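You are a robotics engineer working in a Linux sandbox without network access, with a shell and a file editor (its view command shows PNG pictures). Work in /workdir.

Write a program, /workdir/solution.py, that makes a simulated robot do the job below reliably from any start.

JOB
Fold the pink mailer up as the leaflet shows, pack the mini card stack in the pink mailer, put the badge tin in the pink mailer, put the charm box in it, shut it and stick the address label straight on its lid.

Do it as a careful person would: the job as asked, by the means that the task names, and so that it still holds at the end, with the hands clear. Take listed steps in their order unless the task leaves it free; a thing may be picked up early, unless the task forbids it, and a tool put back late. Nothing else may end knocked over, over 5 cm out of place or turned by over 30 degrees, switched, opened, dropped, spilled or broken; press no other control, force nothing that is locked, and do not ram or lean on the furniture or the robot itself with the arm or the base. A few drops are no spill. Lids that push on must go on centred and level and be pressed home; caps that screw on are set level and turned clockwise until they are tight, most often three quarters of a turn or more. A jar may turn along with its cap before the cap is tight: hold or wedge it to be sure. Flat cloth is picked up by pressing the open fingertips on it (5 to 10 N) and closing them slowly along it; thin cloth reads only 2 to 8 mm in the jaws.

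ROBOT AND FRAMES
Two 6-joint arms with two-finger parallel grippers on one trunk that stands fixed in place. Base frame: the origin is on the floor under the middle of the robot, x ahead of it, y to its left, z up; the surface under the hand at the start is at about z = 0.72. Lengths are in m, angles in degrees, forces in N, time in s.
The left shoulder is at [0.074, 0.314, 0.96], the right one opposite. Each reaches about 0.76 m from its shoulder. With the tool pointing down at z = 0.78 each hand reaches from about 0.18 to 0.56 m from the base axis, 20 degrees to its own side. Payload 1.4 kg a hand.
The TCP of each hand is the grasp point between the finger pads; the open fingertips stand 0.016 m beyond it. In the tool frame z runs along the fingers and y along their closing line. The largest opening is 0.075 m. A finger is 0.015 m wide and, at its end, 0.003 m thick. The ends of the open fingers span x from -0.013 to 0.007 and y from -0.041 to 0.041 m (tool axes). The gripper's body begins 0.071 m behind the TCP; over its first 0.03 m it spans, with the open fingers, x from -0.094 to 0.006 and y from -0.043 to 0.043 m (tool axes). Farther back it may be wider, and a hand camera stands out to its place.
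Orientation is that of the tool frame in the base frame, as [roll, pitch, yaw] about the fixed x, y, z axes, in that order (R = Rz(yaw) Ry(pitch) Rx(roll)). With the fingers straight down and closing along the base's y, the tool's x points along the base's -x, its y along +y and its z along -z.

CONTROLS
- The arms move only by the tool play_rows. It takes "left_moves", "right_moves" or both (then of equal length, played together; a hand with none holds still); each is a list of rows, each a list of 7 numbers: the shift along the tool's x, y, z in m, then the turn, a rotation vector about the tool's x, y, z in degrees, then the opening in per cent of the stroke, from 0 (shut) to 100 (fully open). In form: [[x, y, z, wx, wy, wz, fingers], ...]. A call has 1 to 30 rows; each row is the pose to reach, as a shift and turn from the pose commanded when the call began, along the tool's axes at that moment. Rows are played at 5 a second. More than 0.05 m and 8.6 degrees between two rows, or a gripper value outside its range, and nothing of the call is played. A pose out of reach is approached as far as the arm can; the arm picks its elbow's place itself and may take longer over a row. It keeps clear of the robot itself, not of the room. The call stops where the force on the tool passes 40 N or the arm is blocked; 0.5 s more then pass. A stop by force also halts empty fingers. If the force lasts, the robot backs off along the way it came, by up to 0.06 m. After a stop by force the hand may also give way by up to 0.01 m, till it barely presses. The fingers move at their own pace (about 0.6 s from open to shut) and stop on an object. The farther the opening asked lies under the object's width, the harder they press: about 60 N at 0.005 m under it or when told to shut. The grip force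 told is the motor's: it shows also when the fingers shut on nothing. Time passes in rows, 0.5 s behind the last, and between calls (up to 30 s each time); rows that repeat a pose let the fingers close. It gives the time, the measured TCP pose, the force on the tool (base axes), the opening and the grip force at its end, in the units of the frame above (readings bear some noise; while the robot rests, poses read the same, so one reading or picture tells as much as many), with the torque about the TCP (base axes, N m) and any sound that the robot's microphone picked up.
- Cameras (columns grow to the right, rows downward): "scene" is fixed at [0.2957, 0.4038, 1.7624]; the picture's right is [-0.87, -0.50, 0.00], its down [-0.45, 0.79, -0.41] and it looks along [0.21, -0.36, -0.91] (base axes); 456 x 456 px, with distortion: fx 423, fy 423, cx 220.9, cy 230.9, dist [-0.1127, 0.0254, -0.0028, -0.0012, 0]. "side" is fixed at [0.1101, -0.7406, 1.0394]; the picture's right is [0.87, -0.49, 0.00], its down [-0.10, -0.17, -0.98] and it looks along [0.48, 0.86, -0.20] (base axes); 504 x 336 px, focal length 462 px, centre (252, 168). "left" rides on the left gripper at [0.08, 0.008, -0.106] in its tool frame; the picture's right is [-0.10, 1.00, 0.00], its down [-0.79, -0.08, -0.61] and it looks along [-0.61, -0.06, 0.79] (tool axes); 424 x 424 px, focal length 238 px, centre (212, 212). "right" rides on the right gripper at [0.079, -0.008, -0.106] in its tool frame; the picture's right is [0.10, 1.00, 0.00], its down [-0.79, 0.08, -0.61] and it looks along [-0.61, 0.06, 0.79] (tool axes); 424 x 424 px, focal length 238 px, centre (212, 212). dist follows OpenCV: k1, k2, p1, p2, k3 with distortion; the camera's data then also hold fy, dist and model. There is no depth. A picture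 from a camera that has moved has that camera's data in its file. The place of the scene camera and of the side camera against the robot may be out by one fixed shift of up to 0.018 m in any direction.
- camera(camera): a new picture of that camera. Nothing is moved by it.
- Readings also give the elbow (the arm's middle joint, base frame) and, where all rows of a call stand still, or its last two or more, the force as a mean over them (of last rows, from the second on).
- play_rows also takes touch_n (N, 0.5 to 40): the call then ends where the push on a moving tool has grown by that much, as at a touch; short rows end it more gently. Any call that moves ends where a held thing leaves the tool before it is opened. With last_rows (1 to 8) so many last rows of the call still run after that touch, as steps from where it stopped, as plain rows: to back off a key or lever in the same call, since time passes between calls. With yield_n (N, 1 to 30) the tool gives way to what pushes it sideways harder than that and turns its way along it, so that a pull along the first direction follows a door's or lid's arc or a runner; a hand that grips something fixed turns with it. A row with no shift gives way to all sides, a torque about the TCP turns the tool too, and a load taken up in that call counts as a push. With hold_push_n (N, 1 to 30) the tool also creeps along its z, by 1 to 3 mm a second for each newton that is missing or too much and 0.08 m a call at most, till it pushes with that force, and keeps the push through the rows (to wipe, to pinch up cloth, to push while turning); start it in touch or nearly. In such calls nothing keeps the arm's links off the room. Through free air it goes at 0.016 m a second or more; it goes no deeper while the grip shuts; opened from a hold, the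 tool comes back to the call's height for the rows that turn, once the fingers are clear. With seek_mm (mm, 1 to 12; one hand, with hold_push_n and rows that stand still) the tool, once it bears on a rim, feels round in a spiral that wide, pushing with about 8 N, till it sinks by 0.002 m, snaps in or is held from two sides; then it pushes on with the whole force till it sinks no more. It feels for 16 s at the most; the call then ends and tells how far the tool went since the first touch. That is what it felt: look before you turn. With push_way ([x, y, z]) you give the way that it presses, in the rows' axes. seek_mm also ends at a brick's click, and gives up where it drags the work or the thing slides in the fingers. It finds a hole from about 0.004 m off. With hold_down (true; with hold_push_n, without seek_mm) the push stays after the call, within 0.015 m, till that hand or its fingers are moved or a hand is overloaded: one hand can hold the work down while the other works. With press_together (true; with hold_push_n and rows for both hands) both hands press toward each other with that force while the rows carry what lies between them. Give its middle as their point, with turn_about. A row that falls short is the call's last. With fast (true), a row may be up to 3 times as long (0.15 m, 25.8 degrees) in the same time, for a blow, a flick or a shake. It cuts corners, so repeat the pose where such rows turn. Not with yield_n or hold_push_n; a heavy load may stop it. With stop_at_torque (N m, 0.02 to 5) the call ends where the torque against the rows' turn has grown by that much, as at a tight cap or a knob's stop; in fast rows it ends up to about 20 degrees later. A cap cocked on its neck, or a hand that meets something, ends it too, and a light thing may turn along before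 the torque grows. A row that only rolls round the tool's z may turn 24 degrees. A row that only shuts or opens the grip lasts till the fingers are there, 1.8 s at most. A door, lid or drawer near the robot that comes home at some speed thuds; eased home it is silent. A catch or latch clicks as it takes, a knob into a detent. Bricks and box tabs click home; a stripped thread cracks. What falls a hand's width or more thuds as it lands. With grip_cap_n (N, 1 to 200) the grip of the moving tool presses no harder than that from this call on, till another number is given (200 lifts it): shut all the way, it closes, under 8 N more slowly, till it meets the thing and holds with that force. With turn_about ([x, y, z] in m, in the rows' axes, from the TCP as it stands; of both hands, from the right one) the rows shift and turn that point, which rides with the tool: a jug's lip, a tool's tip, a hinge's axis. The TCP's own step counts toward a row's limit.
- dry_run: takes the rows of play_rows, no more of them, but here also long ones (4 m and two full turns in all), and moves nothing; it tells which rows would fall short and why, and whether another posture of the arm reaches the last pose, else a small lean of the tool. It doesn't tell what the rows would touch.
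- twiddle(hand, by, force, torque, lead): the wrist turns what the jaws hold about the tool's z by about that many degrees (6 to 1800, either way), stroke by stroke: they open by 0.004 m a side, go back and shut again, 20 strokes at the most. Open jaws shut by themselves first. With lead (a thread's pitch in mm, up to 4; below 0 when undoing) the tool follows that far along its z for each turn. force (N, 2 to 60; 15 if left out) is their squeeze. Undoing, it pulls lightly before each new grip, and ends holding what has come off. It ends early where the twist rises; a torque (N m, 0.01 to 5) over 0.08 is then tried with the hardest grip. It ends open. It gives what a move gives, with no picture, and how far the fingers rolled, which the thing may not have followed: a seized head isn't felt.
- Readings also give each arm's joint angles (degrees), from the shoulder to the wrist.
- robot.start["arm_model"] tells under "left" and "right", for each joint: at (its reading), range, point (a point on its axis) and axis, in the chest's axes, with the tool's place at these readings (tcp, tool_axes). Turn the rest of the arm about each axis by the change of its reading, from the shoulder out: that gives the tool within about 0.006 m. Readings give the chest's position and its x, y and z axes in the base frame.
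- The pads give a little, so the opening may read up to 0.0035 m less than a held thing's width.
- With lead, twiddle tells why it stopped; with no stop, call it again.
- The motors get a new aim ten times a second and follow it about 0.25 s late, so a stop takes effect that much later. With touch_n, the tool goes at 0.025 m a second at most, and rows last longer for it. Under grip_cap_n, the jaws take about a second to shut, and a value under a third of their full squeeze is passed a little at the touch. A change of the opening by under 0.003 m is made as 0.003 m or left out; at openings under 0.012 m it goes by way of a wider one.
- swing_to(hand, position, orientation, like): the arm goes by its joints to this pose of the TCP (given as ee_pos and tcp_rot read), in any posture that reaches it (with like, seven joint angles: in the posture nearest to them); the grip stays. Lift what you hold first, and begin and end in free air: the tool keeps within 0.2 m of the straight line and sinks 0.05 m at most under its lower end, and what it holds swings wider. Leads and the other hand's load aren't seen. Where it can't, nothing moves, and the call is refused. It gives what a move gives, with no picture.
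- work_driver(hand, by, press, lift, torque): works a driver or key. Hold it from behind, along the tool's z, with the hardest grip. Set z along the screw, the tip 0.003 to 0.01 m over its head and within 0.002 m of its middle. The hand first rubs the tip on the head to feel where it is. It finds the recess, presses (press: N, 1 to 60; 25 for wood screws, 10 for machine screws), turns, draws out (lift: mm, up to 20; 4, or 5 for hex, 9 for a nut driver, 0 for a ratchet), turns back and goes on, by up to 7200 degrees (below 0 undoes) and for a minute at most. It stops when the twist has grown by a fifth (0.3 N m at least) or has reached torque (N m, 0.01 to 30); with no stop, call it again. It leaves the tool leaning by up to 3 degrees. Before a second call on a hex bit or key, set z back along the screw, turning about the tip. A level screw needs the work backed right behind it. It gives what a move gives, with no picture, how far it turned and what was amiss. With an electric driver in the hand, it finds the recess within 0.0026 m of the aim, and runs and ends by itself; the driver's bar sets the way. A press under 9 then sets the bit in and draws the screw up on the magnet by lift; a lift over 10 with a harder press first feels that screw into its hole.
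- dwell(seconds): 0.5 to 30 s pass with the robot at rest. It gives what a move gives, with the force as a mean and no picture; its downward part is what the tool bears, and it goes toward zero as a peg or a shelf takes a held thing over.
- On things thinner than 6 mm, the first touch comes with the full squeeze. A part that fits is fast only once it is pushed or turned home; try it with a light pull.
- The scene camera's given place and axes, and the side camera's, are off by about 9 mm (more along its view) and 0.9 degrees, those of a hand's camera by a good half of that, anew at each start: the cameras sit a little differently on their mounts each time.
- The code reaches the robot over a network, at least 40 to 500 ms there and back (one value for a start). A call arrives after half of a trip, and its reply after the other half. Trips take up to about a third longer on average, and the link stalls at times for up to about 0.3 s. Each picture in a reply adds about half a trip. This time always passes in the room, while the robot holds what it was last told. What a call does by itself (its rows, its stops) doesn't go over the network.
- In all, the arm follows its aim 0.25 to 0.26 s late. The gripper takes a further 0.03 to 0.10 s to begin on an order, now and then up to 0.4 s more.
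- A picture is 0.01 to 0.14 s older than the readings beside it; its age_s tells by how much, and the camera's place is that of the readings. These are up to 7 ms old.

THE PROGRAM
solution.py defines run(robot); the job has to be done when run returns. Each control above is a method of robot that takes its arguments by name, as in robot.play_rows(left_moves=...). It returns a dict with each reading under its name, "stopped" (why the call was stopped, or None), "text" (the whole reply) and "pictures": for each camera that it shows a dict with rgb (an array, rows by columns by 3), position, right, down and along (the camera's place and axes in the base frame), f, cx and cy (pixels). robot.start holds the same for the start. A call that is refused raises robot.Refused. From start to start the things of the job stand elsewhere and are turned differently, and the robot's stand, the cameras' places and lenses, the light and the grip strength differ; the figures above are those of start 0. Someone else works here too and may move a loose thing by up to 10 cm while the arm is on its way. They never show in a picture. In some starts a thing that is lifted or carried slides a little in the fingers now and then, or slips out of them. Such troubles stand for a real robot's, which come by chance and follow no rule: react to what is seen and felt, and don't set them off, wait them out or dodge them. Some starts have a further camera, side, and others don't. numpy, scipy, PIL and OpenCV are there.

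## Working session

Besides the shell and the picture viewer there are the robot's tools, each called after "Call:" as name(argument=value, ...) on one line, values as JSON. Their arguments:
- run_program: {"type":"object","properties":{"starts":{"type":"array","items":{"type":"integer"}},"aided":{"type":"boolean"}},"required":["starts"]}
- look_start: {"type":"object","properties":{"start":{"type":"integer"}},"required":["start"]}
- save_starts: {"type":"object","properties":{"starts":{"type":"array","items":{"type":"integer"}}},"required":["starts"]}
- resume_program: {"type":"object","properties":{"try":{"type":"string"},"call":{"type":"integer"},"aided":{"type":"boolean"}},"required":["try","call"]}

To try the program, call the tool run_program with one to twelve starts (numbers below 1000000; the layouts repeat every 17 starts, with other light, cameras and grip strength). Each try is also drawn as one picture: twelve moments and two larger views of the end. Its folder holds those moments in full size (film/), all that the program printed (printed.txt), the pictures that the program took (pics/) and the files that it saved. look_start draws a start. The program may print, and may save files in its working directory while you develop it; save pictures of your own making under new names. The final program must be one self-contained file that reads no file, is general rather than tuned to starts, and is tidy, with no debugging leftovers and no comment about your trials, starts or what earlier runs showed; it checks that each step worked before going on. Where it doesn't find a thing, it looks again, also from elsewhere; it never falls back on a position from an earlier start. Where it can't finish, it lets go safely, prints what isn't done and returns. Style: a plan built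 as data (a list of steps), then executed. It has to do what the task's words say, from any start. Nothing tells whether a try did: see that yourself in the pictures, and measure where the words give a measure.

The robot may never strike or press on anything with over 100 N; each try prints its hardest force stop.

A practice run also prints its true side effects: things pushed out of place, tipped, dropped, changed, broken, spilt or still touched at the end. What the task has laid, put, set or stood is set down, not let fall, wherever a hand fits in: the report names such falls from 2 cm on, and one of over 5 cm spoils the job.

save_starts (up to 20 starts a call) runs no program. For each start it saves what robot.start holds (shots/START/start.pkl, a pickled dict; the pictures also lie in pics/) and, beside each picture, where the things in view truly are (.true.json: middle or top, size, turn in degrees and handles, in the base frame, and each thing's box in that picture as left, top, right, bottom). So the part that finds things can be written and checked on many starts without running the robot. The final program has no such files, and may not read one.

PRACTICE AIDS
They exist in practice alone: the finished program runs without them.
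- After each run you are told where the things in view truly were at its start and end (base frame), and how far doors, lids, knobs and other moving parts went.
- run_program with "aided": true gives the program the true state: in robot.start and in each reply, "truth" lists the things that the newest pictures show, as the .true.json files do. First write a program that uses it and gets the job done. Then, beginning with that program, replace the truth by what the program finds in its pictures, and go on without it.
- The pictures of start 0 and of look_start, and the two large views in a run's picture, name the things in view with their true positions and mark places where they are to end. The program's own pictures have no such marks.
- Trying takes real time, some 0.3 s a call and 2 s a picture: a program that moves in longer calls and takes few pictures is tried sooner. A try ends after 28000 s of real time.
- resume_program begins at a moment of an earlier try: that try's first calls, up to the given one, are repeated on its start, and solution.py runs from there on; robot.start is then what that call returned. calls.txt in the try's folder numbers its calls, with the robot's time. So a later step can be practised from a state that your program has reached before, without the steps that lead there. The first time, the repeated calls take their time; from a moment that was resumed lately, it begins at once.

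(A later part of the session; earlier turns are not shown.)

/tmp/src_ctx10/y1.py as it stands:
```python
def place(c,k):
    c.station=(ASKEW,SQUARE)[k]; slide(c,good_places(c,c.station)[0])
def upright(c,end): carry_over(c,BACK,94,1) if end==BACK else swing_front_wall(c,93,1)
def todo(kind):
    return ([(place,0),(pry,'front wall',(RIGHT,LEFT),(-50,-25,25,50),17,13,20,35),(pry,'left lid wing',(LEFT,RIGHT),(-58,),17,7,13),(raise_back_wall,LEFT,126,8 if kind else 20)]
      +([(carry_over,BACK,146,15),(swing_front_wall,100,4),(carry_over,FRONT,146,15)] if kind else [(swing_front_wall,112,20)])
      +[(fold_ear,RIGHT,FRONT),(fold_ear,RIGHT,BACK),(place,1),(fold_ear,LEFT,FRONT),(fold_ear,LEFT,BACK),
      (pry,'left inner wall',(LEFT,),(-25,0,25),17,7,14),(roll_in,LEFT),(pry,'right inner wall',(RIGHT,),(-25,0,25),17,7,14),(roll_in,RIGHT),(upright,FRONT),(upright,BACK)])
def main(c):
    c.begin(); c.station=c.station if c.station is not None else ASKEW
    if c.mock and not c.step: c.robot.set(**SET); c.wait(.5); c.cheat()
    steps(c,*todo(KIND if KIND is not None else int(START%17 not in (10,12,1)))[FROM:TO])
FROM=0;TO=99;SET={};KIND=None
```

```bash
cd /workdir; cat src/b_arm.py src/c_cell.py
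```

```text
# ---------------------------------------------------------------- the arms

JOINTS = [0, 1, 3, 4, 5, 6]
JOINT_RANGE = np.array([[-148, -88, 2, -88, 2, -118], [173, 118, 175, 88, 178, 118]], float)
JOINT_STIFFNESS = vec(80, 80, 80, 20, 20, 20) * 1000 * np.pi / 180
JOINT_FRICTION = vec(0.27, 0.68, 0.42, 0.4, 0.5, 0.4)
JOINT_SAG = vec(0, 0.025, 0.076, 0.464, 0.229, 0) / 1000
JOINT_PLAY = vec(0, 0.12, 0.08, 0.15, 0.33, 0)
UPPER_ARM, FOREARM, WRIST, TOOL = vec(0, 0, 264), vec(245, 0, 60), vec(74, 0, 0), vec(44, 0, 166.4)
OPEN = 75.0
FINGERTIP = vec(1, 0, 16)
BEAM = Block(shift(55, 0, 825), (215, 800, 68))

FREE = np.zeros(6)
Way = namedtuple("Way", "pose grip force", defaults=(None, FREE))


def wrench(force, offset=(0, 0, 0)):
    """A force that acts this far from the middle of the fingertips, and its moment about that."""
    return np.concatenate(np.broadcast_arrays(force, np.cross(offset, force)), -1)


def gripper_balls(opening, side):
    """Centres and radii of balls that fill the gripper."""
    finger = [(5.5 - 0.14 * h, 16 - h, 1.5 + 0.14 * h) for h in (2, 6, 10.5, 16, 22.5, 30, 39, 50, 63)]
    finger += [(-4.5, 14, 1.6), (-12, 2, 2), (-20, -12, 2.5), (-28, -25, 3), (-52, -37, 3), (-80, -46, 3), (-90, -53, 4),
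               (-14, -25, 5), (-25, -40, 7), (-50, -49, 6)]
    balls = [(x, s * (opening / 2 + r), z, r) for x, z, r in finger for s in (1, -1)]
    balls += [(x, y, -69, 15) for x in (-7, -32, -56, -81) for y in (-30, 0, 30)]
    balls += [(-44, 0, -110, 31), (-44, 0, -140, 31), (10, 8 * side, -122, 8), (35, 8 * side, -118, 8),
              (60, 8 * side, -114, 8), (85, 8 * side, -111, 18)]
    balls = np.array(balls, float)
    return balls[:, :3], balls[:, 3]


ARM_BALLS = {4: vec((0, 0, 0, 33), (0, 0, 34, 33), (4, 0, 68, 32)),
             3: vec((2, -12, 2, 43), (0, 14, 0, 38), (48, 0, 58, 35), (48, 0, 0, 38)),
             2: vec((40, 0, 40, 44), (78, 0, 55, 38), (120, 0, 57, 34), (160, 0, 60, 36), (205, 0, 62, 40)),
             1: vec((0, 0, 260, 52), (0, 0, 205, 38), (0, 0, 160, 38), (0, 0, 115, 38))}
ARM_RADII = np.concatenate([balls[:, 3] for balls in ARM_BALLS.values()])
BEHIND_TIP = np.r_[FINGERTIP[2] - gripper_balls(0, 1)[0][:, 2], np.full(len(ARM_RADII), 200.0), 0]
EMPTY = vec(-44, 0, -120, 1)


class Arm:
    """One arm: its kinematics as read and as calibrated, and what it was last told."""

    def __init__(self, side, start):
        self.side, self.name = side, SIDE[side]
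        self.foot = shift(*1000 * np.add(start["chest position"], start["arm_model"][self.name]["point"][0]))
        self.foot[2, 3] = 1000 * start["chest position"][2]
        self.signs = vec(-side, 1, 1, 1, side, -side)
        self.errors = np.zeros(18)      # joint offsets, the foot's pose, the camera's pose on the tool
        self.burden = EMPTY             # the centre and the radius of a ball round what the hand carries
        self.read(start)
        self.lens = inv(self.reading) @ camera_pose(start["pictures"][self.name])
        self.command, self.aim = self.reading, self.joints
        self.grip, self.force, self.drift = min(OPEN, self.width), FREE, np.zeros(6)

    def read(self, reply):
        self.reading = shift(*1000 * np.array(reply[self.name + "_ee_pos"]))
        self.reading[:3, :3] = Rotation.from_euler("xyz", reply[self.name + "_tcp_rot"], degrees=True).as_matrix()
        self.joints = self.inverse(self.reading)[0]
        self.width = 1000 * reply[self.name + "_grip_width"]
        self.load = np.array(reply[self.name + "_contact_force"])

    def links(self, joints):
        """Frames of the six links and of the tool, as the motors reckon them."""
        a = np.moveaxis((joints - vec(0, 0, 90, 0, 90, 0)) * self.signs, -1, 0)
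        frames = [self.foot @ turn(2, a[0])]
        for offset, axis, angle in zip((vec(20, 0, 0), UPPER_ARM, FOREARM, WRIST, np.zeros(3)), (1, 1, 1, 2, 0), a[1:]):
            frames.append(frames[-1] @ shift(*offset) @ turn(axis, angle))
        return frames + [frames[-1] @ turn(1, 90) @ shift(*TOOL)]

    def inverse(self, pose):
        """Joint angles for tool poses as the motors reckon them, and how far these stay inside the arm's range."""
        wrist = inv(self.foot) @ pose @ shift(*-TOOL) @ turn(1, -90)
        swing = atan(wrist[..., 1, 3], wrist[..., 0, 3])
        m = turn(2, -swing) @ wrist
        pitch = atan(-m[..., 2, 0], m[..., 0, 0])
        pitch = np.where(pitch < -120, pitch + 360, pitch)
        out, up = m[..., 0, 3] - 20 - WRIST[0] * cos(pitch), m[..., 2, 3] + WRIST[0] * sin(pitch)
        upper, fore, span = UPPER_ARM[2], np.linalg.norm(FOREARM), np.hypot(out, up)
        bend = np.degrees(np.arccos(np.clip((span ** 2 - upper ** 2 - fore ** 2) / (2 * upper * fore), -1, 1)))
        shoulder = atan(out, up) - atan(fore * sin(bend), upper + fore * cos(bend))
        elbow = bend - atan(FOREARM[0], FOREARM[2])
        joints = np.stack([swing, shoulder, elbow, pitch - shoulder - elbow,
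                           np.degrees(np.arcsin(np.clip(m[..., 1, 0], -1, 1))), atan(-m[..., 1, 2], m[..., 1, 1])], -1)
        joints = joints * self.signs + vec(0, 0, 90, 0, 90, 0)
        room = np.minimum(joints - JOINT_RANGE[0], JOINT_RANGE[1] - joints)
        room[..., 4] -= 12
        return joints, np.minimum(room.min(-1), np.minimum(bend - 18, (upper + fore - span) / 2))

    def torques(self, frames, point, force, first=6):
        """Joint torques of a force and moment at a point that the joints before `first` carry."""
        arms = np.stack([f[..., :3, 3] for f in frames[:6]], -2)
        axes = np.stack([f[..., :3, axis] for f, axis in zip(frames, (2, 1, 1, 1, 2, 0))], -2)
        moments = np.cross(point[..., None, :] - arms, force[..., None, :3]) + force[..., None, 3:]
        return (axes * moments).sum(-1) * self.signs * (np.arange(6) < first)

    def sag(self, joints, force=FREE):
        """How far the links hang off their motors under their own weight while the tool pushes with this force."""
        f = self.links(joints)
        masses = [(1, UPPER_ARM / 2, 1.3), (2, FOREARM / 2, 0.9), (3, WRIST / 2, 0.45),
                  (6, vec(-44, 0, -170), 0.35), (6, vec(-35, 0, -90), 0.6)]
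        weight = sum(self.torques(f, apply(f[i], at), wrench(vec(0, 0, -9.81 * kg)), min(i + 1, 6)) for i, at, kg in masses)
        weight = weight - self.torques(f, apply(f[6], FINGERTIP), force)
        return JOINT_SAG * weight + JOINT_PLAY * np.tanh(weight / 100)

    def mounting(self):
        return self.foot @ pose_of(self.errors[6:12]) @ inv(self.foot)

    def true_lens(self):
        return shift(*self.errors[12:15]) @ self.lens @ pose_of(np.r_[0, 0, 0, self.errors[15:]])

    def true_links(self, joints, force=FREE):
        return [self.mounting() @ f for f in self.links(joints + self.errors[:6] + self.sag(joints, force))]

    def solve(self, pose):
        """Motor angles that truly bring the tool to these poses, and their room to the limits."""
        joints, room = self.inverse(inv(self.mounting()) @ pose)
        joints = joints - self.errors[:6] - self.sag(joints)
        return joints, np.minimum(room, np.minimum(joints - JOINT_RANGE[0], JOINT_RANGE[1] - joints).min(-1))

    @property
    def pose(self):
        return self.true_links(self.joints, self.force)[-1]

    @property
    def target(self):
        return self.true_links(self.aim)[-1]

    def balls(self, links, opening):
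        centres, radii = gripper_balls(opening, self.side)
        parts = [apply(links[6], centres)] + [apply(links[i], balls[:, :3]) for i, balls in ARM_BALLS.items()]
        return np.concatenate(parts + [apply(links[6], self.burden[None, :3])], -2), np.r_[radii, ARM_RADII, self.burden[3]]

    def strained(self, joints, force):
        """The motors' aim that makes the soft joints stand at these angles and push with this force."""
        if not np.any(force):
            return joints
        frames = self.links(joints)
        bend = self.torques(frames, apply(frames[6], FINGERTIP), force) / JOINT_STIFFNESS
        return joints + bend + self.sag(joints) - self.sag(joints, force)

    def compensated(self, joints, force):
        """The pose to command for these angles and this force, with a lead for the joints' friction."""
        self.drift = np.clip(self.drift + (joints - self.aim) / 0.15, -1, 1)
        self.aim, self.force = joints, force
        aim = self.strained(joints, force) + JOINT_FRICTION * self.drift
        return self.links(np.clip(aim, JOINT_RANGE[0] + 0.5, JOINT_RANGE[1] - 0.5))[-1]
# ---------------------------------------------------------------- moving

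Stage = namedtuple("Stage", "poses opening mailer touches cost force other", defaults=((), 0.0, FREE, None))
ALONE = ()
ATTITUDES = np.concatenate([attitude(*grid(range(0, 360, 20), np.arange(count) * 360 / count, [lean]))
                            for lean, count in ((0, 1), (12, 6), (24, 12), (36, 16), (48, 18), (60, 22), (70, 24), (80, 24))])
UP = vec(0, 0, 1)
PARK = {s: shift(270, s * 520, 950) @ attitude(s * 20) for s in SIDE}


def pick(stage, index):
    """A stage reduced to some of its variants."""
    return stage._replace(**{field: np.asarray(getattr(stage, field))[index] for field, depth in (("poses", 2), ("cost", 0), ("force", 1))
                             if np.ndim(getattr(stage, field)) > depth})


def picks(stages, indices):
    return [pick(stage, index) for stage, index in zip(stages, indices)]


def ways_of(stages):
    return [Way(stage.poses, stage.opening, stage.force) for stage in stages]


def placed(attitudes, point, tool_point=FINGERTIP):
    """Tool poses with these attitudes that put a point of the tool at a point of the room."""
    poses = np.array(attitudes)
    poses[..., :3, 3] = point - poses[..., :3, :3] @ tool_point
    return poses


def apart(points, centres, radii):
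    """How far each point lies from the nearest of some balls."""
    squares = (points ** 2).sum(-1)[..., None] + (centres ** 2).sum(-1) - 2 * points @ centres.T
    return (np.sqrt(np.abs(squares)) - radii).min(-1)


class Cell:
    """The robot and what is known of the things round it."""

    def __init__(self, robot):
        self.robot = robot
        self.arms = {side: Arm(side, robot.start) for side in SIDE}
        self.mailer = None
        self.station = None     # the place that suits the present work best
        self.blocks = {}        # what the arms keep clear of
        self.places = {}        # where the other things were last seen
        self.packed = {}        # where the things lie in the mailer, in its frame
        self.casts = {}         # each camera's colour cast
        self.scene_error = np.zeros(6)
        self.sounds = []
        self.effort = 0.0       # what speaks against the move that was planned last
        self.caution = 0.0      # added to the distance that the arms keep from the robot itself

    def call(self, control, **arguments):
        reply = getattr(self.robot, control)(**arguments)
        if "time_s" in reply:
            for arm in self.arms.values():
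                arm.read(reply)
        self.sounds += [reply["sound"]] if reply.get("sound") else []
        return reply

    def wait(self, seconds):
        self.call("dwell", seconds=seconds)

    def anchor(self, side):
        """Make the commanded pose the one where the hand is, after a call that did not run to its end."""
        arm = self.arms[side]
        arm.command, arm.aim, arm.force, arm.drift = arm.reading, arm.joints, FREE, np.zeros(6)
        try:
            self.call("swing_to", hand=arm.name, position=(arm.command[:3, 3] / 1000).tolist(),
                      orientation=Rotation.from_matrix(arm.command[:3, :3]).as_euler("xyz", degrees=True).tolist())
        except self.robot.Refused:
            pass

    def play(self, tracks, **options):
        """Play, for one hand or both, lists of (joint angles, opening, force)."""
        count = max(map(len, tracks.values()))
        limit = vec(49, 8.4) * (3 if options.get("fast") else 1)
        last = {side: self.arms[side].command for side in tracks}
        rows = []
        for i in range(count):
            steps, grips = {}, {}
            for side, track in tracks.items():
                joints, grips[side], force = track[min(i, len(track) - 1)]
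                steps[side] = six_of(inv(last[side]) @ self.arms[side].compensated(joints, force))
            parts = int(max(np.linalg.norm(s.reshape(2, 3), axis=1) @ np.diag(1 / limit) @ e for s in steps.values() for e in np.eye(2))) + 1
            rows += [{side: (last[side] @ pose_of(steps[side] * (k + 1) / parts), grips[side]) for side in tracks} for k in range(parts)]
            last = {side: pose for side, (pose, _) in rows[-1].items()}
        for chunk in (rows[i:i + 30] for i in range(0, len(rows), 30)):
            moves = {}
            for side in tracks:
                arm = self.arms[side]
                moves[arm.name + "_moves"] = [[*(six_of(inv(arm.command) @ row[side][0]) / (1000, 1000, 1000, 1, 1, 1)).tolist(),
                                               float(row[side][1] * 100 / OPEN)] for row in chunk]
            reply = self.call("play_rows", **moves, **options)
            for side, (pose, grip) in chunk[-1].items():
                self.arms[side].command, self.arms[side].grip = pose, grip
            if reply["stopped"] or any("out of reach" in key for key in reply):
                for side in tracks:
                    self.anchor(side)
                if reply["stopped"]:
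                    raise Trouble(f"a move ended early ({reply['stopped']})")
                self.caution = min(self.caution + 10, 30)
                raise OutOfReach("a move fell short")

    def track(self, side, ways, pace, after=()):
        """Rows along straight lines through the ways, `pace` millimetres apart at most, from here or after other rows."""
        arm = self.arms[side]
        joints, grip, force = after[-1] if after else (arm.aim, arm.grip, arm.force)
        pose, rows = arm.true_links(joints)[-1], []
        for way in ways:
            goal = pose if way.pose is None else way.pose
            step = six_of(shift(*-FINGERTIP) @ inv(pose) @ goal @ shift(*FINGERTIP))
            push = way.force - force
            count = int(max(np.linalg.norm(step[:3]) / pace, np.linalg.norm(step[3:]) / min(0.9 * pace, 24), np.linalg.norm(push[:3]) / 5) + 0.999) or 1
            new_grip = grip if way.grip is None else way.grip
            for share in np.arange(1, count + 1) / count:
                joints, room = arm.solve(pose @ about(FINGERTIP, pose_of(step * share)))
                if room < -3:
                    raise Trouble(f"the {arm.name} hand cannot reach along its way")
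                rows.append((joints, new_grip if new_grip < grip else grip + (new_grip - grip) * share, force + push * share))
            pose, grip, force = goal, new_grip, force + push
        return rows

    def move(self, side, *ways, pace=10, rest=0, **options):
        rows = self.track(side, ways, pace)
        self.play({side: rows + rows[-1:] * rest}, **options)

    def margins(self, side, joints, stage, at_least=-np.inf):
        """By how much the arm keeps the distance that it should from each thing, for one posture or several."""
        arm, other = self.arms[side], self.arms[-side]
        centres, radii = arm.balls(arm.true_links(joints), stage.opening)
        aimed = arm.balls(arm.links(arm.strained(joints, stage.force)), stage.opening)[0]
        gaps = {"table": (centres[..., 2] - TABLE, np.clip(0.2 * (BEHIND_TIP - 30), -6, 12)),
                "beam": (np.minimum(BEAM.distance(centres), BEAM.distance(aimed) - self.caution), 16)}
        gaps.update({name: (block.distance(centres), np.clip(BEHIND_TIP / 2, 8, 22))
                     for name, block in self.blocks.items() if name not in stage.touches})
        if stage.other is not ALONE:
            theirs, opening, force = stage.other or (other.aim, other.grip, other.force)
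            gaps["other arm"] = (np.minimum(apart(centres, *other.balls(other.true_links(theirs), opening)),
                                            apart(aimed, *other.balls(other.links(other.strained(theirs, force)), opening))
                                            - self.caution), np.where(BEHIND_TIP < 200, 16, 26))
        if stage.mailer is not None:
            fingers = BEHIND_TIP < 75
            gap = np.empty(centres.shape[:-1])
            gap[..., fingers] = stage.mailer.distance(centres[..., fingers, :], stage.touches)
            gap[..., ~fingers] = stage.mailer.distance(centres[..., ~fingers, :])
            gaps["mailer"] = (gap + 7 * np.minimum(gap - radii, 0), np.clip(0.25 * (BEHIND_TIP - 14), -3, 14))
        return {name: (gap - radii - np.maximum(wanted, at_least)).min(-1) for name, (gap, wanted) in gaps.items()}

    def rate(self, side, stage):
        """Joint angles of a stage's poses, and what speaks against each of them (infinite where it is impossible)."""
        joints, room = self.arms[side].solve(stage.poses)
        cost = np.where(room > 1, stage.cost + np.maximum(9 - room, 0) ** 2 / 10, np.inf)
        possible = np.flatnonzero(np.isfinite(cost))
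        for among in (possible[i:i + 150] for i in range(0, len(possible), 150)):
            short = np.maximum(-np.array(list(self.margins(side, joints[among], pick(stage, among)).values())), 0)
            cost[among] += np.where(short.max(0) < 12, (short ** 2).sum(0) / 4, np.inf)
        return joints, cost

    def rate_alike(self, side, stages):
        """Like `rate` for the last of some stages, but with the worst cost of the same variant in any of them."""
        solved = [self.arms[side].solve(stage.poses) for stage in stages]
        total = np.where(np.min([room for _, room in solved], axis=0) > 1, 0, np.inf)
        for (before, _), (after, _) in zip(solved, solved[1:]):
            total[np.abs(after - before).max(1) > 100] = np.inf
        for stage in stages:
            among = np.flatnonzero(np.isfinite(total))
            if len(among):
                total[among] = np.maximum(total[among], self.rate(side, pick(stage, among))[1])
        return solved[-1][0], total

    def choose(self, side, stages):
        """Of several variants of a move, each given as one pose in every stage, the one that keeps clearest."""
        return picks(stages, self.thread(side, stages, len(stages) - 1))

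    def thread(self, side, stages, alike=0):
        """Which pose to take from each stage, so that the arm keeps clear and moves least on the way through them.

        The first `alike` stages take the same variant as the one that follows them.
        """
        layers, total, before = [], np.zeros(1), None
        for stage in stages[alike:]:
            joints, cost = self.rate_alike(side, stages[:alike + 1]) if before is None else self.rate(side, stage)
            among = np.flatnonzero(np.isfinite(cost))
            if not len(among):
                raise Trouble(f"no clear way for the {SIDE[side]} hand")
            joints = joints[among]
            step = np.zeros((len(among), 1))
            if before is not None:
                step = ((joints ** 2).sum(1)[:, None] + (before ** 2).sum(1) - 2 * joints @ before.T) / 250
            sums = np.where(step < 25, step + step ** 2 / 20, np.inf) + total
            layers.append((among, sums.argmin(1)))
            total, before = sums.min(1) + cost[among], joints
            if not np.isfinite(total).any():
                raise Trouble(f"no smooth way for the {SIDE[side]} hand")
        index, chosen, self.effort = total.argmin(), [], total.min()
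        for among, previous in layers[::-1]:
            chosen.insert(0, among[index])
            index = previous[index]
        return chosen[:1] * alike + chosen

    def follow(self, side, stages, **options):
        self.move(side, *ways_of(stages), **options)

    def route(self, side, goal, opening):
        """Corners of a path, straight in the joints, that keeps clear of everything."""
        arm = self.arms[side]
        start = arm.aim

        def margins(joints):
            return np.min(list(self.margins(side, joints, Stage(None, opening, self.mailer), 14).values()), axis=0)

        def advance(a, b):
            """The share of the way from a to b that is clear; less room will do near the path's two ends."""
            shares = np.linspace(0, 1, int(np.abs(b - a).max() / 2.5) + 2)
            path = a + np.outer(shares, b - a)
            need = np.min([np.full(len(path), 4.0)] + [m - 2 + 0.4 * np.abs(path - end).max(1) for end, m in ends], axis=0)
            blocked = np.flatnonzero(margins(path) < need)
            return shares[max(blocked[0] - 2, 0)] if len(blocked) else 1.0

        def grow(tree, toward, most):
            branch = min(tree, key=lambda nodes: np.linalg.norm(nodes[-1] - toward))
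            step = toward - branch[-1]
            step *= min(1, most / (np.linalg.norm(step) + 1e-6))
            share = advance(branch[-1], branch[-1] + step)
            if share:
                tree.append(branch + [branch[-1] + share * step])
            return share

        ends = list(zip((start, goal), margins(np.array([start, goal]))))
        trees, random = ([[start]], [[goal]]), np.random.default_rng(0)
        anchors = np.array([start, goal, (start + goal) / 2, arm.solve(PARK[side])[0]])
        joined = grow(trees[0], goal, np.inf) == 1
        for i in range(1500):
            if joined:
                break
            sample = anchors[random.integers(4)] + random.normal(size=6) * random.uniform(5, 35) + vec(0, -12, 0, 0, 0, 0)
            if grow(trees[i % 2], np.clip(sample, JOINT_RANGE[0] + (5, 5, 10, 5, 15, 5), JOINT_RANGE[1] - (5, 5, 5, 5, 15, 5)), 40):
                joined = grow(trees[1 - i % 2], trees[i % 2][-1][-1], np.inf) == 1
        if not joined:
            raise Trouble(f"no free path for the {arm.name} hand")
        nodes = trees[0][-1] + trees[1][-1][-2::-1]
        corners = [nodes.pop(0)]
        while nodes:
            skipped = next((i for i in range(len(nodes) - 1, 0, -1) if advance(corners[-1], nodes[i]) == 1), 0)
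            corners.append(nodes[skipped])
            nodes = nodes[skipped + 1:]
        return corners

    def travel(self, side, pose, grip=None, pace=12, tries=3):
        """Go through free air to a pose."""
        arm = self.arms[side]
        grip = arm.grip if grip is None else grip
        corners = self.route(side, arm.solve(pose)[0], max(grip, arm.grip))
        rows = []
        for a, b in zip(corners, corners[1:]):
            count = int(np.linalg.norm((b - a) * (1.5, 1.5, 1.5, 1, 1, 0.8)) / pace) + 2
            shares = np.arange(1, count + 1) / count
            rows += [(a + (b - a) * share, grip, FREE) for share in 0.5 * shares + 0.25 * (1 - cos(180 * shares))]
        try:
            self.play({side: rows}, fast=True)
        except OutOfReach:
            if tries == 1:
                raise
            self.travel(side, pose, grip, pace, tries - 1)

    def park(self, side):
        if np.abs(self.arms[side].target - PARK[side]).max() > 5:
            self.travel(side, PARK[side])
```

```bash
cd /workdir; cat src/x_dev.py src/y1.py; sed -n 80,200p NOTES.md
```

```text
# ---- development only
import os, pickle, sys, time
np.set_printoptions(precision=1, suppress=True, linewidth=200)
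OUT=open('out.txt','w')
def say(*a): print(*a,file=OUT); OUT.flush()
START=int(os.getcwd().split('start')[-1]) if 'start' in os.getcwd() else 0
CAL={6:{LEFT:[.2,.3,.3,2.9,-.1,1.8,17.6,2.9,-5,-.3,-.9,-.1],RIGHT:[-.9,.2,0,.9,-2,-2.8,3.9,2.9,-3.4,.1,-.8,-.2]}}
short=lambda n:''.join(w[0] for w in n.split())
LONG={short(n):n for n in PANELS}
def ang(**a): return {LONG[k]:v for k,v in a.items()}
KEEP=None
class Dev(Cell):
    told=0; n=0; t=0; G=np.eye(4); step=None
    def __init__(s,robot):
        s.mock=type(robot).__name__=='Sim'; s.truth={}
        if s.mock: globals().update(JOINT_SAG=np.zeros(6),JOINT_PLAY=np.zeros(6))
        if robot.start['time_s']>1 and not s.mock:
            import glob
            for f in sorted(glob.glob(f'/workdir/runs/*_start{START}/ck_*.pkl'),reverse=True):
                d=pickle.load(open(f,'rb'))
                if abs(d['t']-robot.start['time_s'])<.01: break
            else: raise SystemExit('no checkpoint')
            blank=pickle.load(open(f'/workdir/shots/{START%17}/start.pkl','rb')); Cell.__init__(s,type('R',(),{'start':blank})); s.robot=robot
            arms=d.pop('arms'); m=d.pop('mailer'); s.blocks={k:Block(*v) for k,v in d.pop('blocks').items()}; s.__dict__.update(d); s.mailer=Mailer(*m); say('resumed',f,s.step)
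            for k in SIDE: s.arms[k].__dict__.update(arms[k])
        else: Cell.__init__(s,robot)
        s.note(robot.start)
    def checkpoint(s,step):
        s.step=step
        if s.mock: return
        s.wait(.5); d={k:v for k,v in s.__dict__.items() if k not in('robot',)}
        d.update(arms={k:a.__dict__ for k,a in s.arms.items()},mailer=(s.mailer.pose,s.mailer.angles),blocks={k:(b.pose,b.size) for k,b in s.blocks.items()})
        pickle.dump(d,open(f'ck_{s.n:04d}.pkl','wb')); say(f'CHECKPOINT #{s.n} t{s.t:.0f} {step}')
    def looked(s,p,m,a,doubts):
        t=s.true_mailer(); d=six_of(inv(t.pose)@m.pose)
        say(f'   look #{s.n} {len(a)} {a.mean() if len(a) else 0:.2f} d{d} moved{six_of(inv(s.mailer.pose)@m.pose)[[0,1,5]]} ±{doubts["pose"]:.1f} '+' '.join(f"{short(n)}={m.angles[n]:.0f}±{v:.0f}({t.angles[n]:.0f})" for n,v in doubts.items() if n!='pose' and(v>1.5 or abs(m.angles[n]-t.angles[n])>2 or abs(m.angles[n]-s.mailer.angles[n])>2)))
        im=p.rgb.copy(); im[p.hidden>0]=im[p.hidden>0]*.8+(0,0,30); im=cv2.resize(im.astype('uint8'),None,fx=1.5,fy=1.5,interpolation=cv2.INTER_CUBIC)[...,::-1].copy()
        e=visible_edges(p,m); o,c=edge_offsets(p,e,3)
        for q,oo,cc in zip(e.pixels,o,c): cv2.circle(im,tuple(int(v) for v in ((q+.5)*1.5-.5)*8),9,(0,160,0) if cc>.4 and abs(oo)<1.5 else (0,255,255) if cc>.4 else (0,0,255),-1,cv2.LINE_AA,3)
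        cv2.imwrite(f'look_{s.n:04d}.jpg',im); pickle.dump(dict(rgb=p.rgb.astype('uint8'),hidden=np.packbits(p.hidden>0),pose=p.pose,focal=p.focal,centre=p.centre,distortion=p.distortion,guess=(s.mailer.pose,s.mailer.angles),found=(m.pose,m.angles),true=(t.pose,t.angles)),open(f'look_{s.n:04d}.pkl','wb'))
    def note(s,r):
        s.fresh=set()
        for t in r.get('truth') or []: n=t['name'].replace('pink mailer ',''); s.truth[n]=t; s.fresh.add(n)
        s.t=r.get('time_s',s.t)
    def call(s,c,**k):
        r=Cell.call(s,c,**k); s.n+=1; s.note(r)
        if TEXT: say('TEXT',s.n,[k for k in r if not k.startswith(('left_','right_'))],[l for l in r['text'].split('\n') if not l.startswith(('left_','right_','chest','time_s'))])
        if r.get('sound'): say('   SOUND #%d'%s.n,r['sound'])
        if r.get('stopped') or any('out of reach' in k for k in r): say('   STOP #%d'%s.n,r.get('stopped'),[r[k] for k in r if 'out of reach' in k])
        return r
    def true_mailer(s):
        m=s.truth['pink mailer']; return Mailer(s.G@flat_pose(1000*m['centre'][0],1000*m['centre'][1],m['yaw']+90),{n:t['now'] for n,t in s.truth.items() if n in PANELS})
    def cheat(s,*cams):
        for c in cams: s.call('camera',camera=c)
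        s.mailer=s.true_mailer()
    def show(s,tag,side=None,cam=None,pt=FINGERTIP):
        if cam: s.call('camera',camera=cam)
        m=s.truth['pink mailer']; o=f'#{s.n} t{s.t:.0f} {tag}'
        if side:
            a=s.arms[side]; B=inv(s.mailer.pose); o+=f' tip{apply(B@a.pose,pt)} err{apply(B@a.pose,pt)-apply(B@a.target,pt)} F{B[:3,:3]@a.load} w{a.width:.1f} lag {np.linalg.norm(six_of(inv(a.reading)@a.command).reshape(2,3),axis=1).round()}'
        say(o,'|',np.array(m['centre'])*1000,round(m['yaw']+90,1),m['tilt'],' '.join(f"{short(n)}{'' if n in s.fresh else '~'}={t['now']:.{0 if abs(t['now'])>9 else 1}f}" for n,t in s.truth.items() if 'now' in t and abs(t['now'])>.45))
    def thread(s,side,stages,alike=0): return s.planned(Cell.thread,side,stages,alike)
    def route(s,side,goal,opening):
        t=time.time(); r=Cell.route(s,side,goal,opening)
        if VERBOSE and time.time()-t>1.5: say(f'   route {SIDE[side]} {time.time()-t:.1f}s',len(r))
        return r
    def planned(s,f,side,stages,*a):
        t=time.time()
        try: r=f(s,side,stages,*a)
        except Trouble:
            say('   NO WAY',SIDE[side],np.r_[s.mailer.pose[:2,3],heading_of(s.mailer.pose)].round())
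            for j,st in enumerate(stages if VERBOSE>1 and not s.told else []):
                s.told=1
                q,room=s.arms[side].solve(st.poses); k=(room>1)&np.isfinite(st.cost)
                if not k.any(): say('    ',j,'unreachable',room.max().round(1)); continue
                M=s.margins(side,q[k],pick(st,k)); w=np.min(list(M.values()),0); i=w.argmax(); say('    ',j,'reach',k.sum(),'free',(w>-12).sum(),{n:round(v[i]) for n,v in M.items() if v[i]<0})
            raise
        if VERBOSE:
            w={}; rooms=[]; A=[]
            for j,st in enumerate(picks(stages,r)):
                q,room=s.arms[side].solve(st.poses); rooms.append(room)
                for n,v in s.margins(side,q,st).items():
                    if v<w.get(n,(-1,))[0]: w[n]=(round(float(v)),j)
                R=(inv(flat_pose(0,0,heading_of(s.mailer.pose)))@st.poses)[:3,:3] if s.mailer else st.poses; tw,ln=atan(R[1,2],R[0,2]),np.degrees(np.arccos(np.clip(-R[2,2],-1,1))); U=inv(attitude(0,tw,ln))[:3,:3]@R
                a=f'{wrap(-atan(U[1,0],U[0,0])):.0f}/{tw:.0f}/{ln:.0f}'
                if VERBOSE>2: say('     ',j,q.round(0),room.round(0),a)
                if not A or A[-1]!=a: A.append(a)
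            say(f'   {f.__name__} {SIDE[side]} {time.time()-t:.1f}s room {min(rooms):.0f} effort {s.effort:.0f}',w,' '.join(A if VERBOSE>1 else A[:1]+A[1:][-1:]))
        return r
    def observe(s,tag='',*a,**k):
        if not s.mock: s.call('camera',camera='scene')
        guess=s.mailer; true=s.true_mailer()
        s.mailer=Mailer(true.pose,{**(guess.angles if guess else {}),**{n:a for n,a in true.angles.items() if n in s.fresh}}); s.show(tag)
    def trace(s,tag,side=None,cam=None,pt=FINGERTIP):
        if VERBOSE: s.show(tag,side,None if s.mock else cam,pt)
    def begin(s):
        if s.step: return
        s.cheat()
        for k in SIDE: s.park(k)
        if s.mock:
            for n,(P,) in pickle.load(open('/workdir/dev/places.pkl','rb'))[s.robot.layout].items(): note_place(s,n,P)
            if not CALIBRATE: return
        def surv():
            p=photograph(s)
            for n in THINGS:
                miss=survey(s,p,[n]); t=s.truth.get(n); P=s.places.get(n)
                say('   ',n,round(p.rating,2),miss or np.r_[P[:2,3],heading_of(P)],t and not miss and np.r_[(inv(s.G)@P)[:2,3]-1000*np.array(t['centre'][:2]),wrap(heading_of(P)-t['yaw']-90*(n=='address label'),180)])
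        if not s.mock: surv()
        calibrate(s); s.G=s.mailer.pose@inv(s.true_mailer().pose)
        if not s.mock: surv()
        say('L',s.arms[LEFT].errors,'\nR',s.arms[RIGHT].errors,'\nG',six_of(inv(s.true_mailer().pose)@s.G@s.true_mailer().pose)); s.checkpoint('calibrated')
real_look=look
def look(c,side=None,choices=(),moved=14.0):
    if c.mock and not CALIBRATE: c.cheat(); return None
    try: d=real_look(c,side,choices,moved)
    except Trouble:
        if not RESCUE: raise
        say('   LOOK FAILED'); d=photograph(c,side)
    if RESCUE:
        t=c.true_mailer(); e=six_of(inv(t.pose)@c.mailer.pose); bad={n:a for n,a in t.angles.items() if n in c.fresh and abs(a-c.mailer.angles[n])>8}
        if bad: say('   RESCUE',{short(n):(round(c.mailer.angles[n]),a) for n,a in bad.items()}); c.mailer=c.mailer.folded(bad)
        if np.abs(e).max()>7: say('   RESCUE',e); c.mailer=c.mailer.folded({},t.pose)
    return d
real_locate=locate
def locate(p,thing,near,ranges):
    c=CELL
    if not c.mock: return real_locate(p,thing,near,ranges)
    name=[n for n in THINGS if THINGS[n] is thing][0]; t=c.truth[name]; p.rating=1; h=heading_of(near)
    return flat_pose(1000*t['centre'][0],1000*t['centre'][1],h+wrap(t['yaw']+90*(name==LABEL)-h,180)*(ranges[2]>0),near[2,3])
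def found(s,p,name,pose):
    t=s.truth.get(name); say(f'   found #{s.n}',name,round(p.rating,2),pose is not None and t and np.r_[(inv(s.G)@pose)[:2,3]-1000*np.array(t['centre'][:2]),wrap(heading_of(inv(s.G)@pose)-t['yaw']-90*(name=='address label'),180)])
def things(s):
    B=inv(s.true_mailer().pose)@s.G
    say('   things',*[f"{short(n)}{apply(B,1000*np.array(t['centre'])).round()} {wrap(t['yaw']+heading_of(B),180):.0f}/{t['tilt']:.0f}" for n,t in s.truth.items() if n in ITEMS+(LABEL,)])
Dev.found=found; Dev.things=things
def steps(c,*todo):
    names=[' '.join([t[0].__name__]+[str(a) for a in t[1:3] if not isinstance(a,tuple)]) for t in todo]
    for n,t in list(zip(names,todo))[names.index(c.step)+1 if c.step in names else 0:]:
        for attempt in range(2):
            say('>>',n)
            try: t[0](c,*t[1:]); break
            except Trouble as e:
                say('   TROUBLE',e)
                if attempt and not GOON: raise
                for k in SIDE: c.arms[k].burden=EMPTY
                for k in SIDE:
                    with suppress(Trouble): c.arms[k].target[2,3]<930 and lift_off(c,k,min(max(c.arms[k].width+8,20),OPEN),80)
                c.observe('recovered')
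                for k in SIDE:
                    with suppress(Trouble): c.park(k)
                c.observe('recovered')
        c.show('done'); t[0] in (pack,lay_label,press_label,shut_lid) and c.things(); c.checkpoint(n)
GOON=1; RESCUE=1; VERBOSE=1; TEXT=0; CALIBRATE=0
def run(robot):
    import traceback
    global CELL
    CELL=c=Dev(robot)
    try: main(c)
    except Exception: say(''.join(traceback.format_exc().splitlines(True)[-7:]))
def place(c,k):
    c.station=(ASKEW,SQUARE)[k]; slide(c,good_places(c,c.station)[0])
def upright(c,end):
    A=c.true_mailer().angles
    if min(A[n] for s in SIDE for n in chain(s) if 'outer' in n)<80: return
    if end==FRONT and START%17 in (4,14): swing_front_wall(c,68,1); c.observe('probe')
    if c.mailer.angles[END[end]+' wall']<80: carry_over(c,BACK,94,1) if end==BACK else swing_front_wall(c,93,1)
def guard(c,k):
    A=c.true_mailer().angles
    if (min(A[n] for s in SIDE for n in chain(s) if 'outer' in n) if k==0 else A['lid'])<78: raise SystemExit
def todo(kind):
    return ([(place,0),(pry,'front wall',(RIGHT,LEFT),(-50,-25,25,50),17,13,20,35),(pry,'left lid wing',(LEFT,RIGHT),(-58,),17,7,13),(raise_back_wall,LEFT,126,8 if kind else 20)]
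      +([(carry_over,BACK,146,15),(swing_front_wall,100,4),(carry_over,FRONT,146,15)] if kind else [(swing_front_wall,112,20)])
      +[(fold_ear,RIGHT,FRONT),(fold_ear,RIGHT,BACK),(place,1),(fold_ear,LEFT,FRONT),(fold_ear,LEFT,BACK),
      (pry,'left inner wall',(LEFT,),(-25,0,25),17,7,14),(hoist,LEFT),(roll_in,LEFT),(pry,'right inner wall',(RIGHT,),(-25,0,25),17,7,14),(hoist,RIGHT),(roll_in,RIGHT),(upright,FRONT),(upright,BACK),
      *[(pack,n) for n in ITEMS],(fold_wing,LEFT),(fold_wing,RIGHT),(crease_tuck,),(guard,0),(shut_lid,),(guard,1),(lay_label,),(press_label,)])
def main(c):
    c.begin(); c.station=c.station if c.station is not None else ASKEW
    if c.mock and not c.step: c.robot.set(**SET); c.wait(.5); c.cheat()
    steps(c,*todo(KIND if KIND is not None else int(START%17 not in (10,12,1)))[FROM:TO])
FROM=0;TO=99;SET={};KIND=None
```

```bash
cd /workdir; for s in 13 0 6 11; do echo "== $s"; grep -E "^>>| done " runs/047_start$s/out.txt | sed -E 's/\| \[[^]]*\]//; s/~//g' | cut -c1-170 | sed -n 7,34p; done; cat dev/rl.py
```

```text
== 13
>> raise_back_wall 1 126
#199 t370 done  31.0 0 rbe=-1.4 bw=62 row=0.7 rfe=1.4 fw=19 llw=10
>> carry_over 1 146
#216 t421 done  32.0 0 rbe=-1.1 bw=80 row=0.5 rfe=1.4 fw=19 lbe=-1.1 llw=10
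>> swing_front_wall 100 4
#233 t454 done  32.0 0 rbe=-1.1 bw=76 row=0.7 fw=43 lbe=-1.1 llw=10
>> carry_over -1 146
#250 t506 done  33.0 0 rbe=-1.1 bw=76 rfe=-0.7 fw=84 lbe=-1.1 lfe=-0.7 llw=10
>> fold_ear -1 -1
#270 t547 done  33.0 0 rbe=-1.0 bw=76 rfe=85 fw=77 lbe=-1.0 lfe=-0.7 llw=10
>> fold_ear -1 1
#295 t611 done  31.0 0 rbe=81 bw=70 rfe=84 fw=76 lbe=-1.0 lfe=-0.7 llw=10
>> place 1
#303 t633 done  21.0 0 rbe=81 bw=70 rfe=84 fw=76 lbe=-1.0 lfe=-0.7 llw=10
>> fold_ear 1 -1
#329 t699 done  30.0 0 rbe=81 bw=71 rfe=84 fw=72 lbe=-1.0 lfe=83 llw=10
>> fold_ear 1 1
#349 t744 done  30.0 0 rbe=81 bw=67 rfe=84 fw=72 lbe=81 lfe=82 llw=10
>> pry left inner wall
#381 t793 done  31.0 0 rbe=81 bw=67 rfe=84 fw=72 lbe=80 lwt=-0.7 liw=20 lfe=83 llw=10
>> hoist 1
#411 t864 done  6.0 0 rbe=80 bw=67 rfe=84 fw=72 lbe=81 low=44 lwt=1.0 liw=45 lfe=83 llw=10
>> roll_in 1
>> roll_in 1
#514 t1024 done  -10.0 0 rbe=80 bw=67 rfe=72 fw=80 lbe=80 low=54 lwt=19 liw=83 lfe=93 llw=10
>> pry right inner wall
#556 t1086 done  -13.0 0 rbe=81 bw=71 rfe=84 riw=20 fw=80 lbe=80 low=54 lwt=19 liw=83 lfe=93 llw=10
>> hoist -1
== 0
>> raise_back_wall 1 126
#172 t298 done  27.0 0 rfe=1.4 fw=22 row=0.7 rwt=1.3 rbe=-1.3 bw=63 llw=17 l=1.0
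>> carry_over 1 146
#189 t349 done  28.0 0 rfe=1.3 fw=22 row=0.5 rwt=1.2 rbe=-1.3 bw=80 lbe=-1.3 llw=17
>> swing_front_wall 100 4
#206 t378 done  28.0 0 rfe=1.3 fw=44 row=0.7 rwt=1.0 rbe=-1.2 bw=76 lbe=-1.3 llw=17
>> carry_over -1 146
#223 t430 done  29.0 0 rfe=-0.9 fw=83 lfe=-0.9 rwt=1.0 rbe=-1.2 bw=76 lbe=-1.2 llw=17
>> fold_ear -1 -1
#242 t467 done  29.0 0 rfe=83 fw=74 lfe=-0.9 rwt=0.8 rbe=-1.2 bw=76 lbe=-1.2 llw=17
>> fold_ear -1 1
#267 t531 done  25.0 0 rfe=83 fw=77 lfe=-0.9 rwt=0.7 rbe=79 bw=68 lbe=-1.1 llw=17
>> place 1
#275 t551 done  5.0 0 rfe=83 fw=77 lfe=-0.8 rwt=0.7 rbe=79 bw=69 lbe=-1.1 llw=17
>> fold_ear 1 -1
#295 t591 done  5.0 0 rfe=83 fw=74 lfe=81 rwt=0.7 rbe=79 bw=69 lbe=-1.1 llw=17
>> fold_ear 1 1
#314 t631 done  5.0 0 rfe=83 fw=74 lfe=81 rwt=0.7 rbe=79 bw=67 lbe=81 llw=17
>> pry left inner wall
>> pry left inner wall
#373 t710 done  5.0 0 rfe=83 fw=74 lfe=81 rwt=0.7 rbe=79 bw=71 liw=18 lbe=81 llw=19
>> hoist 1
#397 t757 done  5.0 0 rfe=83 fw=74 lfe=81 rwt=0.6 low=43 rbe=78 bw=71 lwt=1.3 liw=44 lbe=81 llw=19
>> roll_in 1
>> roll_in 1
#498 t884 done  4.0 0 rfe=83 fw=81 lfe=81 rwt=0.5 low=64 rbe=78 bw=69 lwt=26 liw=79 lbe=81 llw=19
>> pry right inner wall
#528 t923 done  2.0 0 rfe=84 fw=80 lfe=81 riw=19 low=64 rbe=78 bw=70 lwt=26 liw=79 lbe=81 llw=19
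== 6
#147 t283 done  26.0 0 fw=25 llw=4.0
>> raise_back_wall 1 126
#171 t336 done  24.0 0 rfe=1.4 fw=25 row=0.7 rwt=1.0 rbe=-1.3 bw=62 llw=11 l=1.0
>> carry_over 1 146
>> carry_over 1 146
#203 t425 done  25.0 0 rfe=1.3 fw=25 row=0.5 rwt=0.9 rbe=-1.1 bw=80 lbe=-1.1 llw=11 l=0.6
>> swing_front_wall 100 4
#221 t459 done  25.0 0 fw=44 row=0.8 rwt=0.8 rbe=-1.1 bw=76 lbe=-1.1 llw=11
>> carry_over -1 146
#238 t513 done  26.0 0 rfe=-0.5 fw=84 rwt=0.8 rbe=-1.1 bw=76 lfe=-0.5 lbe=-1.1 llw=11
>> fold_ear -1 -1
#257 t556 done  26.0 0 rfe=86 fw=77 rwt=0.8 rbe=-1.0 bw=76 lfe=-0.5 lbe=-1.0 llw=11
>> fold_ear -1 1
#282 t628 done  25.0 0 rfe=86 fw=76 rwt=0.7 rbe=81 bw=67 lbe=-1.0 llw=11
>> place 1
#290 t650 done  5.0 0 rfe=86 fw=78 rwt=0.7 rbe=81 bw=67 lbe=-1.0 llw=11
>> fold_ear 1 -1
#309 t692 done  5.0 0 rfe=86 fw=74 rwt=0.7 rbe=81 bw=67 lfe=80 lbe=-1.0 llw=11
>> fold_ear 1 1
#329 t737 done  5.0 0 rfe=86 fw=74 rwt=0.7 rbe=81 bw=64 lfe=79 lbe=80 llw=11
>> pry left inner wall
>> pry left inner wall
#387 t823 done  4.0 0 rfe=85 fw=74 rwt=0.7 rbe=81 bw=66 lfe=80 liw=19 lwt=-0.6 lbe=80 llw=11
>> hoist 1
#411 t875 done  4.0 0 rfe=85 fw=74 rwt=0.6 rbe=80 bw=66 lfe=80 low=43 liw=44 lwt=1.0 lbe=80 llw=11
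>> roll_in 1
>> roll_in 1
#510 t1020 done  -1.0 0 rfe=85 fw=84 rwt=0.5 rbe=80 bw=66 lfe=94 low=59 liw=96 lwt=10 lbe=80 llw=11
== 11
#172 t255 done  18.0 0 fw=24 llw=23
>> raise_back_wall 1 126
#196 t301 done  17.0 0 row=0.7 fw=24 rfe=1.4 llw=16 bw=61 rwt=1.3 rbe=-1.4 l=0.9
>> carry_over 1 146
#231 t412 done  41.0 0 lbe=-1.2 fw=24 rfe=1.1 llw=16 bw=80 rbe=-1.2
>> swing_front_wall 100 4
#248 t440 done  42.0 0 lbe=-1.2 fw=43 rfe=1.1 llw=16 bw=76 rbe=-1.2
>> carry_over -1 146
#266 t491 done  42.0 0 lbe=-1.1 lfe=-0.8 fw=83 rfe=-0.8 llw=16 bw=76 rbe=-1.1
>> fold_ear -1 -1
#285 t525 done  42.0 0 lbe=-1.1 lfe=-0.7 fw=75 rfe=85 llw=16 bw=76 rbe=-1.1
>> fold_ear -1 1
#311 t582 done  20.0 0 lbe=-1.1 lfe=-0.7 fw=76 rfe=85 llw=16 bw=68 rbe=80
>> place 1
#319 t601 done  10.0 0 lbe=-1.1 lfe=-0.7 fw=76 rfe=85 llw=16 bw=68 rbe=80
>> fold_ear 1 -1
#338 t639 done  10.0 0 lbe=-1.1 lfe=79 fw=73 rfe=85 llw=16 bw=68 rbe=80
>> fold_ear 1 1
#357 t676 done  10.0 0 lbe=81 lfe=79 fw=73 rfe=85 llw=16 bw=63 rbe=80
>> pry left inner wall
#400 t724 done  6.0 0 liw=19 lwt=0.5 lbe=82 lfe=79 fw=73 rfe=85 llw=17 bw=71 rbe=80
>> hoist 1
#424 t769 done  6.0 0 liw=40 lwt=1.5 low=50 lbe=82 lfe=79 fw=73 rfe=85 llw=17 bw=71 rbe=80
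>> roll_in 1
>> roll_in 1
#523 t885 done  3.0 0 liw=96 lwt=8.1 low=76 lbe=97 lfe=99 fw=82 rfe=85 llw=16 bw=79 rbe=80 l=-1.4
>> pry right inner wall
#565 t933 done  -1.0 0 liw=96 lwt=8.1 low=76 lbe=97 lfe=99 fw=78 rfe=85 llw=16 bw=76 rwt=0.9 rbe=80 riw=18 l=-0.5
import sys,re,glob
run,start,pat=sys.argv[1:4]; on=False; n=0
for l in open(glob.glob(f'/workdir/runs/{run}_start{start}')[0]+'/out.txt'):
    if l.startswith('>>'):
        on=bool(re.search(pat,l)); n+=on
        if n>int((sys.argv[4:]or[9])[0]): break
        if on: print(l.strip()); s='l' if not '-1' in l and 'right' not in l else 'r'
    elif on and l.startswith('#'):
        g=lambda k:(re.search(r'\b'+k+r'~?=([-\d.]+)',l) or [0,'0'])[1]
        v=lambda k:(lambda m:m and ','.join(f'{float(x):.0f}' for x in m[1].split()))(re.search(k+r'\[([^\]]*)\]',l))
        w=re.search(r' w([\d.]+)',l)
        print(*l.split()[:3:2],f"{g(s+'ow')}/{g(s+'wt')}/{g(s+'iw')} e{g(s+'fe')},{g(s+'be')} W{g('fw')},{g('bw')}",f"tip{v('tip')} err{v('err')} F{v('F')} w{w[1]}" if w else '')
    elif on and re.search('TROUB|SOUND|STOP|RESCUE',l): print(l.rstrip()[:150])
```

```bash
cd /workdir; python3 dev/rl.py 047 13 'roll_in' 1; python3 dev/rl.py 047 13 'hoist' 1; python3 dev/rl.py 047 15 'hoist' 1; ls runs/047_start13 | head -30
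```

```text
>> roll_in 1
#423 in 44/1.0/45 e83,81 W72,67 tip-19,162,77 err-3,1,-2 F-1,2,2 w12.2
#425 roll 55/2.2/50 e83,81 W72,67 tip-18,134,85 err-1,1,0 F-2,3,-0 w18.2
#427 roll 72/6.6/72 e83,81 W72,67 tip-17,124,75 err-1,1,3 F0,1,3 w67.9
#429 roll 74/6.7/69 e83,82 W72,67 tip-16,114,58 err1,-1,3 F1,0,2 w68.1
#431 roll 91/11/89 e92,92 W72,67 tip-17,78,60 err-0,-1,3 F-3,5,2 w35.1
#433 roll 90/24/128 e90,90 W71,67 tip-16,82,48 err0,0,17 F-3,6,7 w17.2
#435 pinch 90/28/126 e90,90 W71,67 tip-16,82,48 err1,0,17 F-2,5,6 w16.4
#437 pinch 90/36/124 e90,90 W71,67 tip-16,83,48 err1,1,17 F-2,6,8 w14.0
#439 pinch 90/44/124 e90,90 W71,67 tip-15,84,48 err1,2,17 F-3,6,9 w10.9
#441 down 90/52/124 e90,90 W70,67 tip-14,83,47 err3,0,16 F-0,2,19 w9.4
#444 rock 90/50/122 e90,90 W70,67 tip-13,86,48 err4,4,17 F-0,-0,8 w9.9
#447 rock 90/57/123 e90,90 W69,67 tip-15,87,47 err2,4,15 F-4,9,5 w10.1
#450 deeper 90/44/117 e89,89 W69,67 tip-13,80,25 err4,-3,6 F1,-1,3 w22.4
#452 pinch 90/56/123 e90,90 W69,67 tip-13,86,24 err4,3,5 F-1,1,4 w8.3
#454 open 90/44/117 e89,89 W69,67 tip-13,81,22 err4,-3,3 F0,1,2 w26.3
#460 end 66/32/76 e83,81 W69,67 
   TROUBLE the left wall has sprung open
#461 recovered 66/32/76 e83,81 W69,67 
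#462 recovered 66/32/76 e83,81 W69,67 
>> hoist 1
#398 at 0.7/3.8/30 e82,80 W72,67 tip-26,185,30 err-2,8,-6 F-1,3,-1 w35.6
#400 grip 0.5/9/48 e82,80 W72,67 tip-28,180,36 err-4,3,1 F-0,1,-1 w2.1
#402 turn 1.8/11/87 e82,80 W72,67 tip-27,152,43 err-2,2,1 F-4,5,1 w2.1
#404 turn 79/-1.2/23 e85,85 W72,67 tip-27,94,108 err-3,8,1 F-4,6,-1 w2.1
   RESCUE {'lwt': (18, 1.0), 'liw': (30, 44.8)}
#411 done 44/1.0/45 e83,81 W72,67 
>> hoist 1
#574 at 2.4/4.5/30 e-1.2,-0.9 W65,77 tip25,182,34 err1,5,-1 F-0,3,-1 w35.8
#576 grip 0.8/11/46 e-1.1,-0.9 W65,77 tip26,178,36 err2,1,1 F-1,2,-0 w2.0
#578 turn 2.6/12/85 e-1.1,-0.9 W65,77 tip25,151,43 err2,2,1 F0,2,-0 w2.0
#580 turn 2.8/50/49 e-1.0,-0.8 W65,77 tip17,138,81 err-7,52,-25 F3,11,-8 w2.0
   STOP #583 stopped in row 2 (right hand): the force on the tool passed its limit at 40 N (the readings are from after the stop); the commanded pose 
   TROUBLE a move ended early (stopped in row 2 (right hand): the force on the tool passed its limit at 40 N (the readings are from after the stop); t
#589 recovered 0/29/42 e-1.0,-0.8 W65,76 
#592 recovered 0/29/42 e-1.0,-0.8 W65,76 
calls.txt
ck_0053.pkl
ck_0080.pkl
ck_0122.pkl
ck_0176.pkl
ck_0200.pkl
ck_0217.pkl
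ck_0234.pkl
ck_0251.pkl
ck_0271.pkl
ck_0296.pkl
ck_0304.pkl
ck_0330.pkl
ck_0350.pkl
ck_0382.pkl
ck_0412.pkl
ck_0515.pkl
ck_0557.pkl
ck_0584.pkl
ck_0673.pkl
ck_0674.pkl
ck_0675.pkl
ck_0695.pkl
ck_0716.pkl
ck_0735.pkl
ck_0764.pkl
ck_0789.pkl
ck_0813.pkl
film
film.png
```

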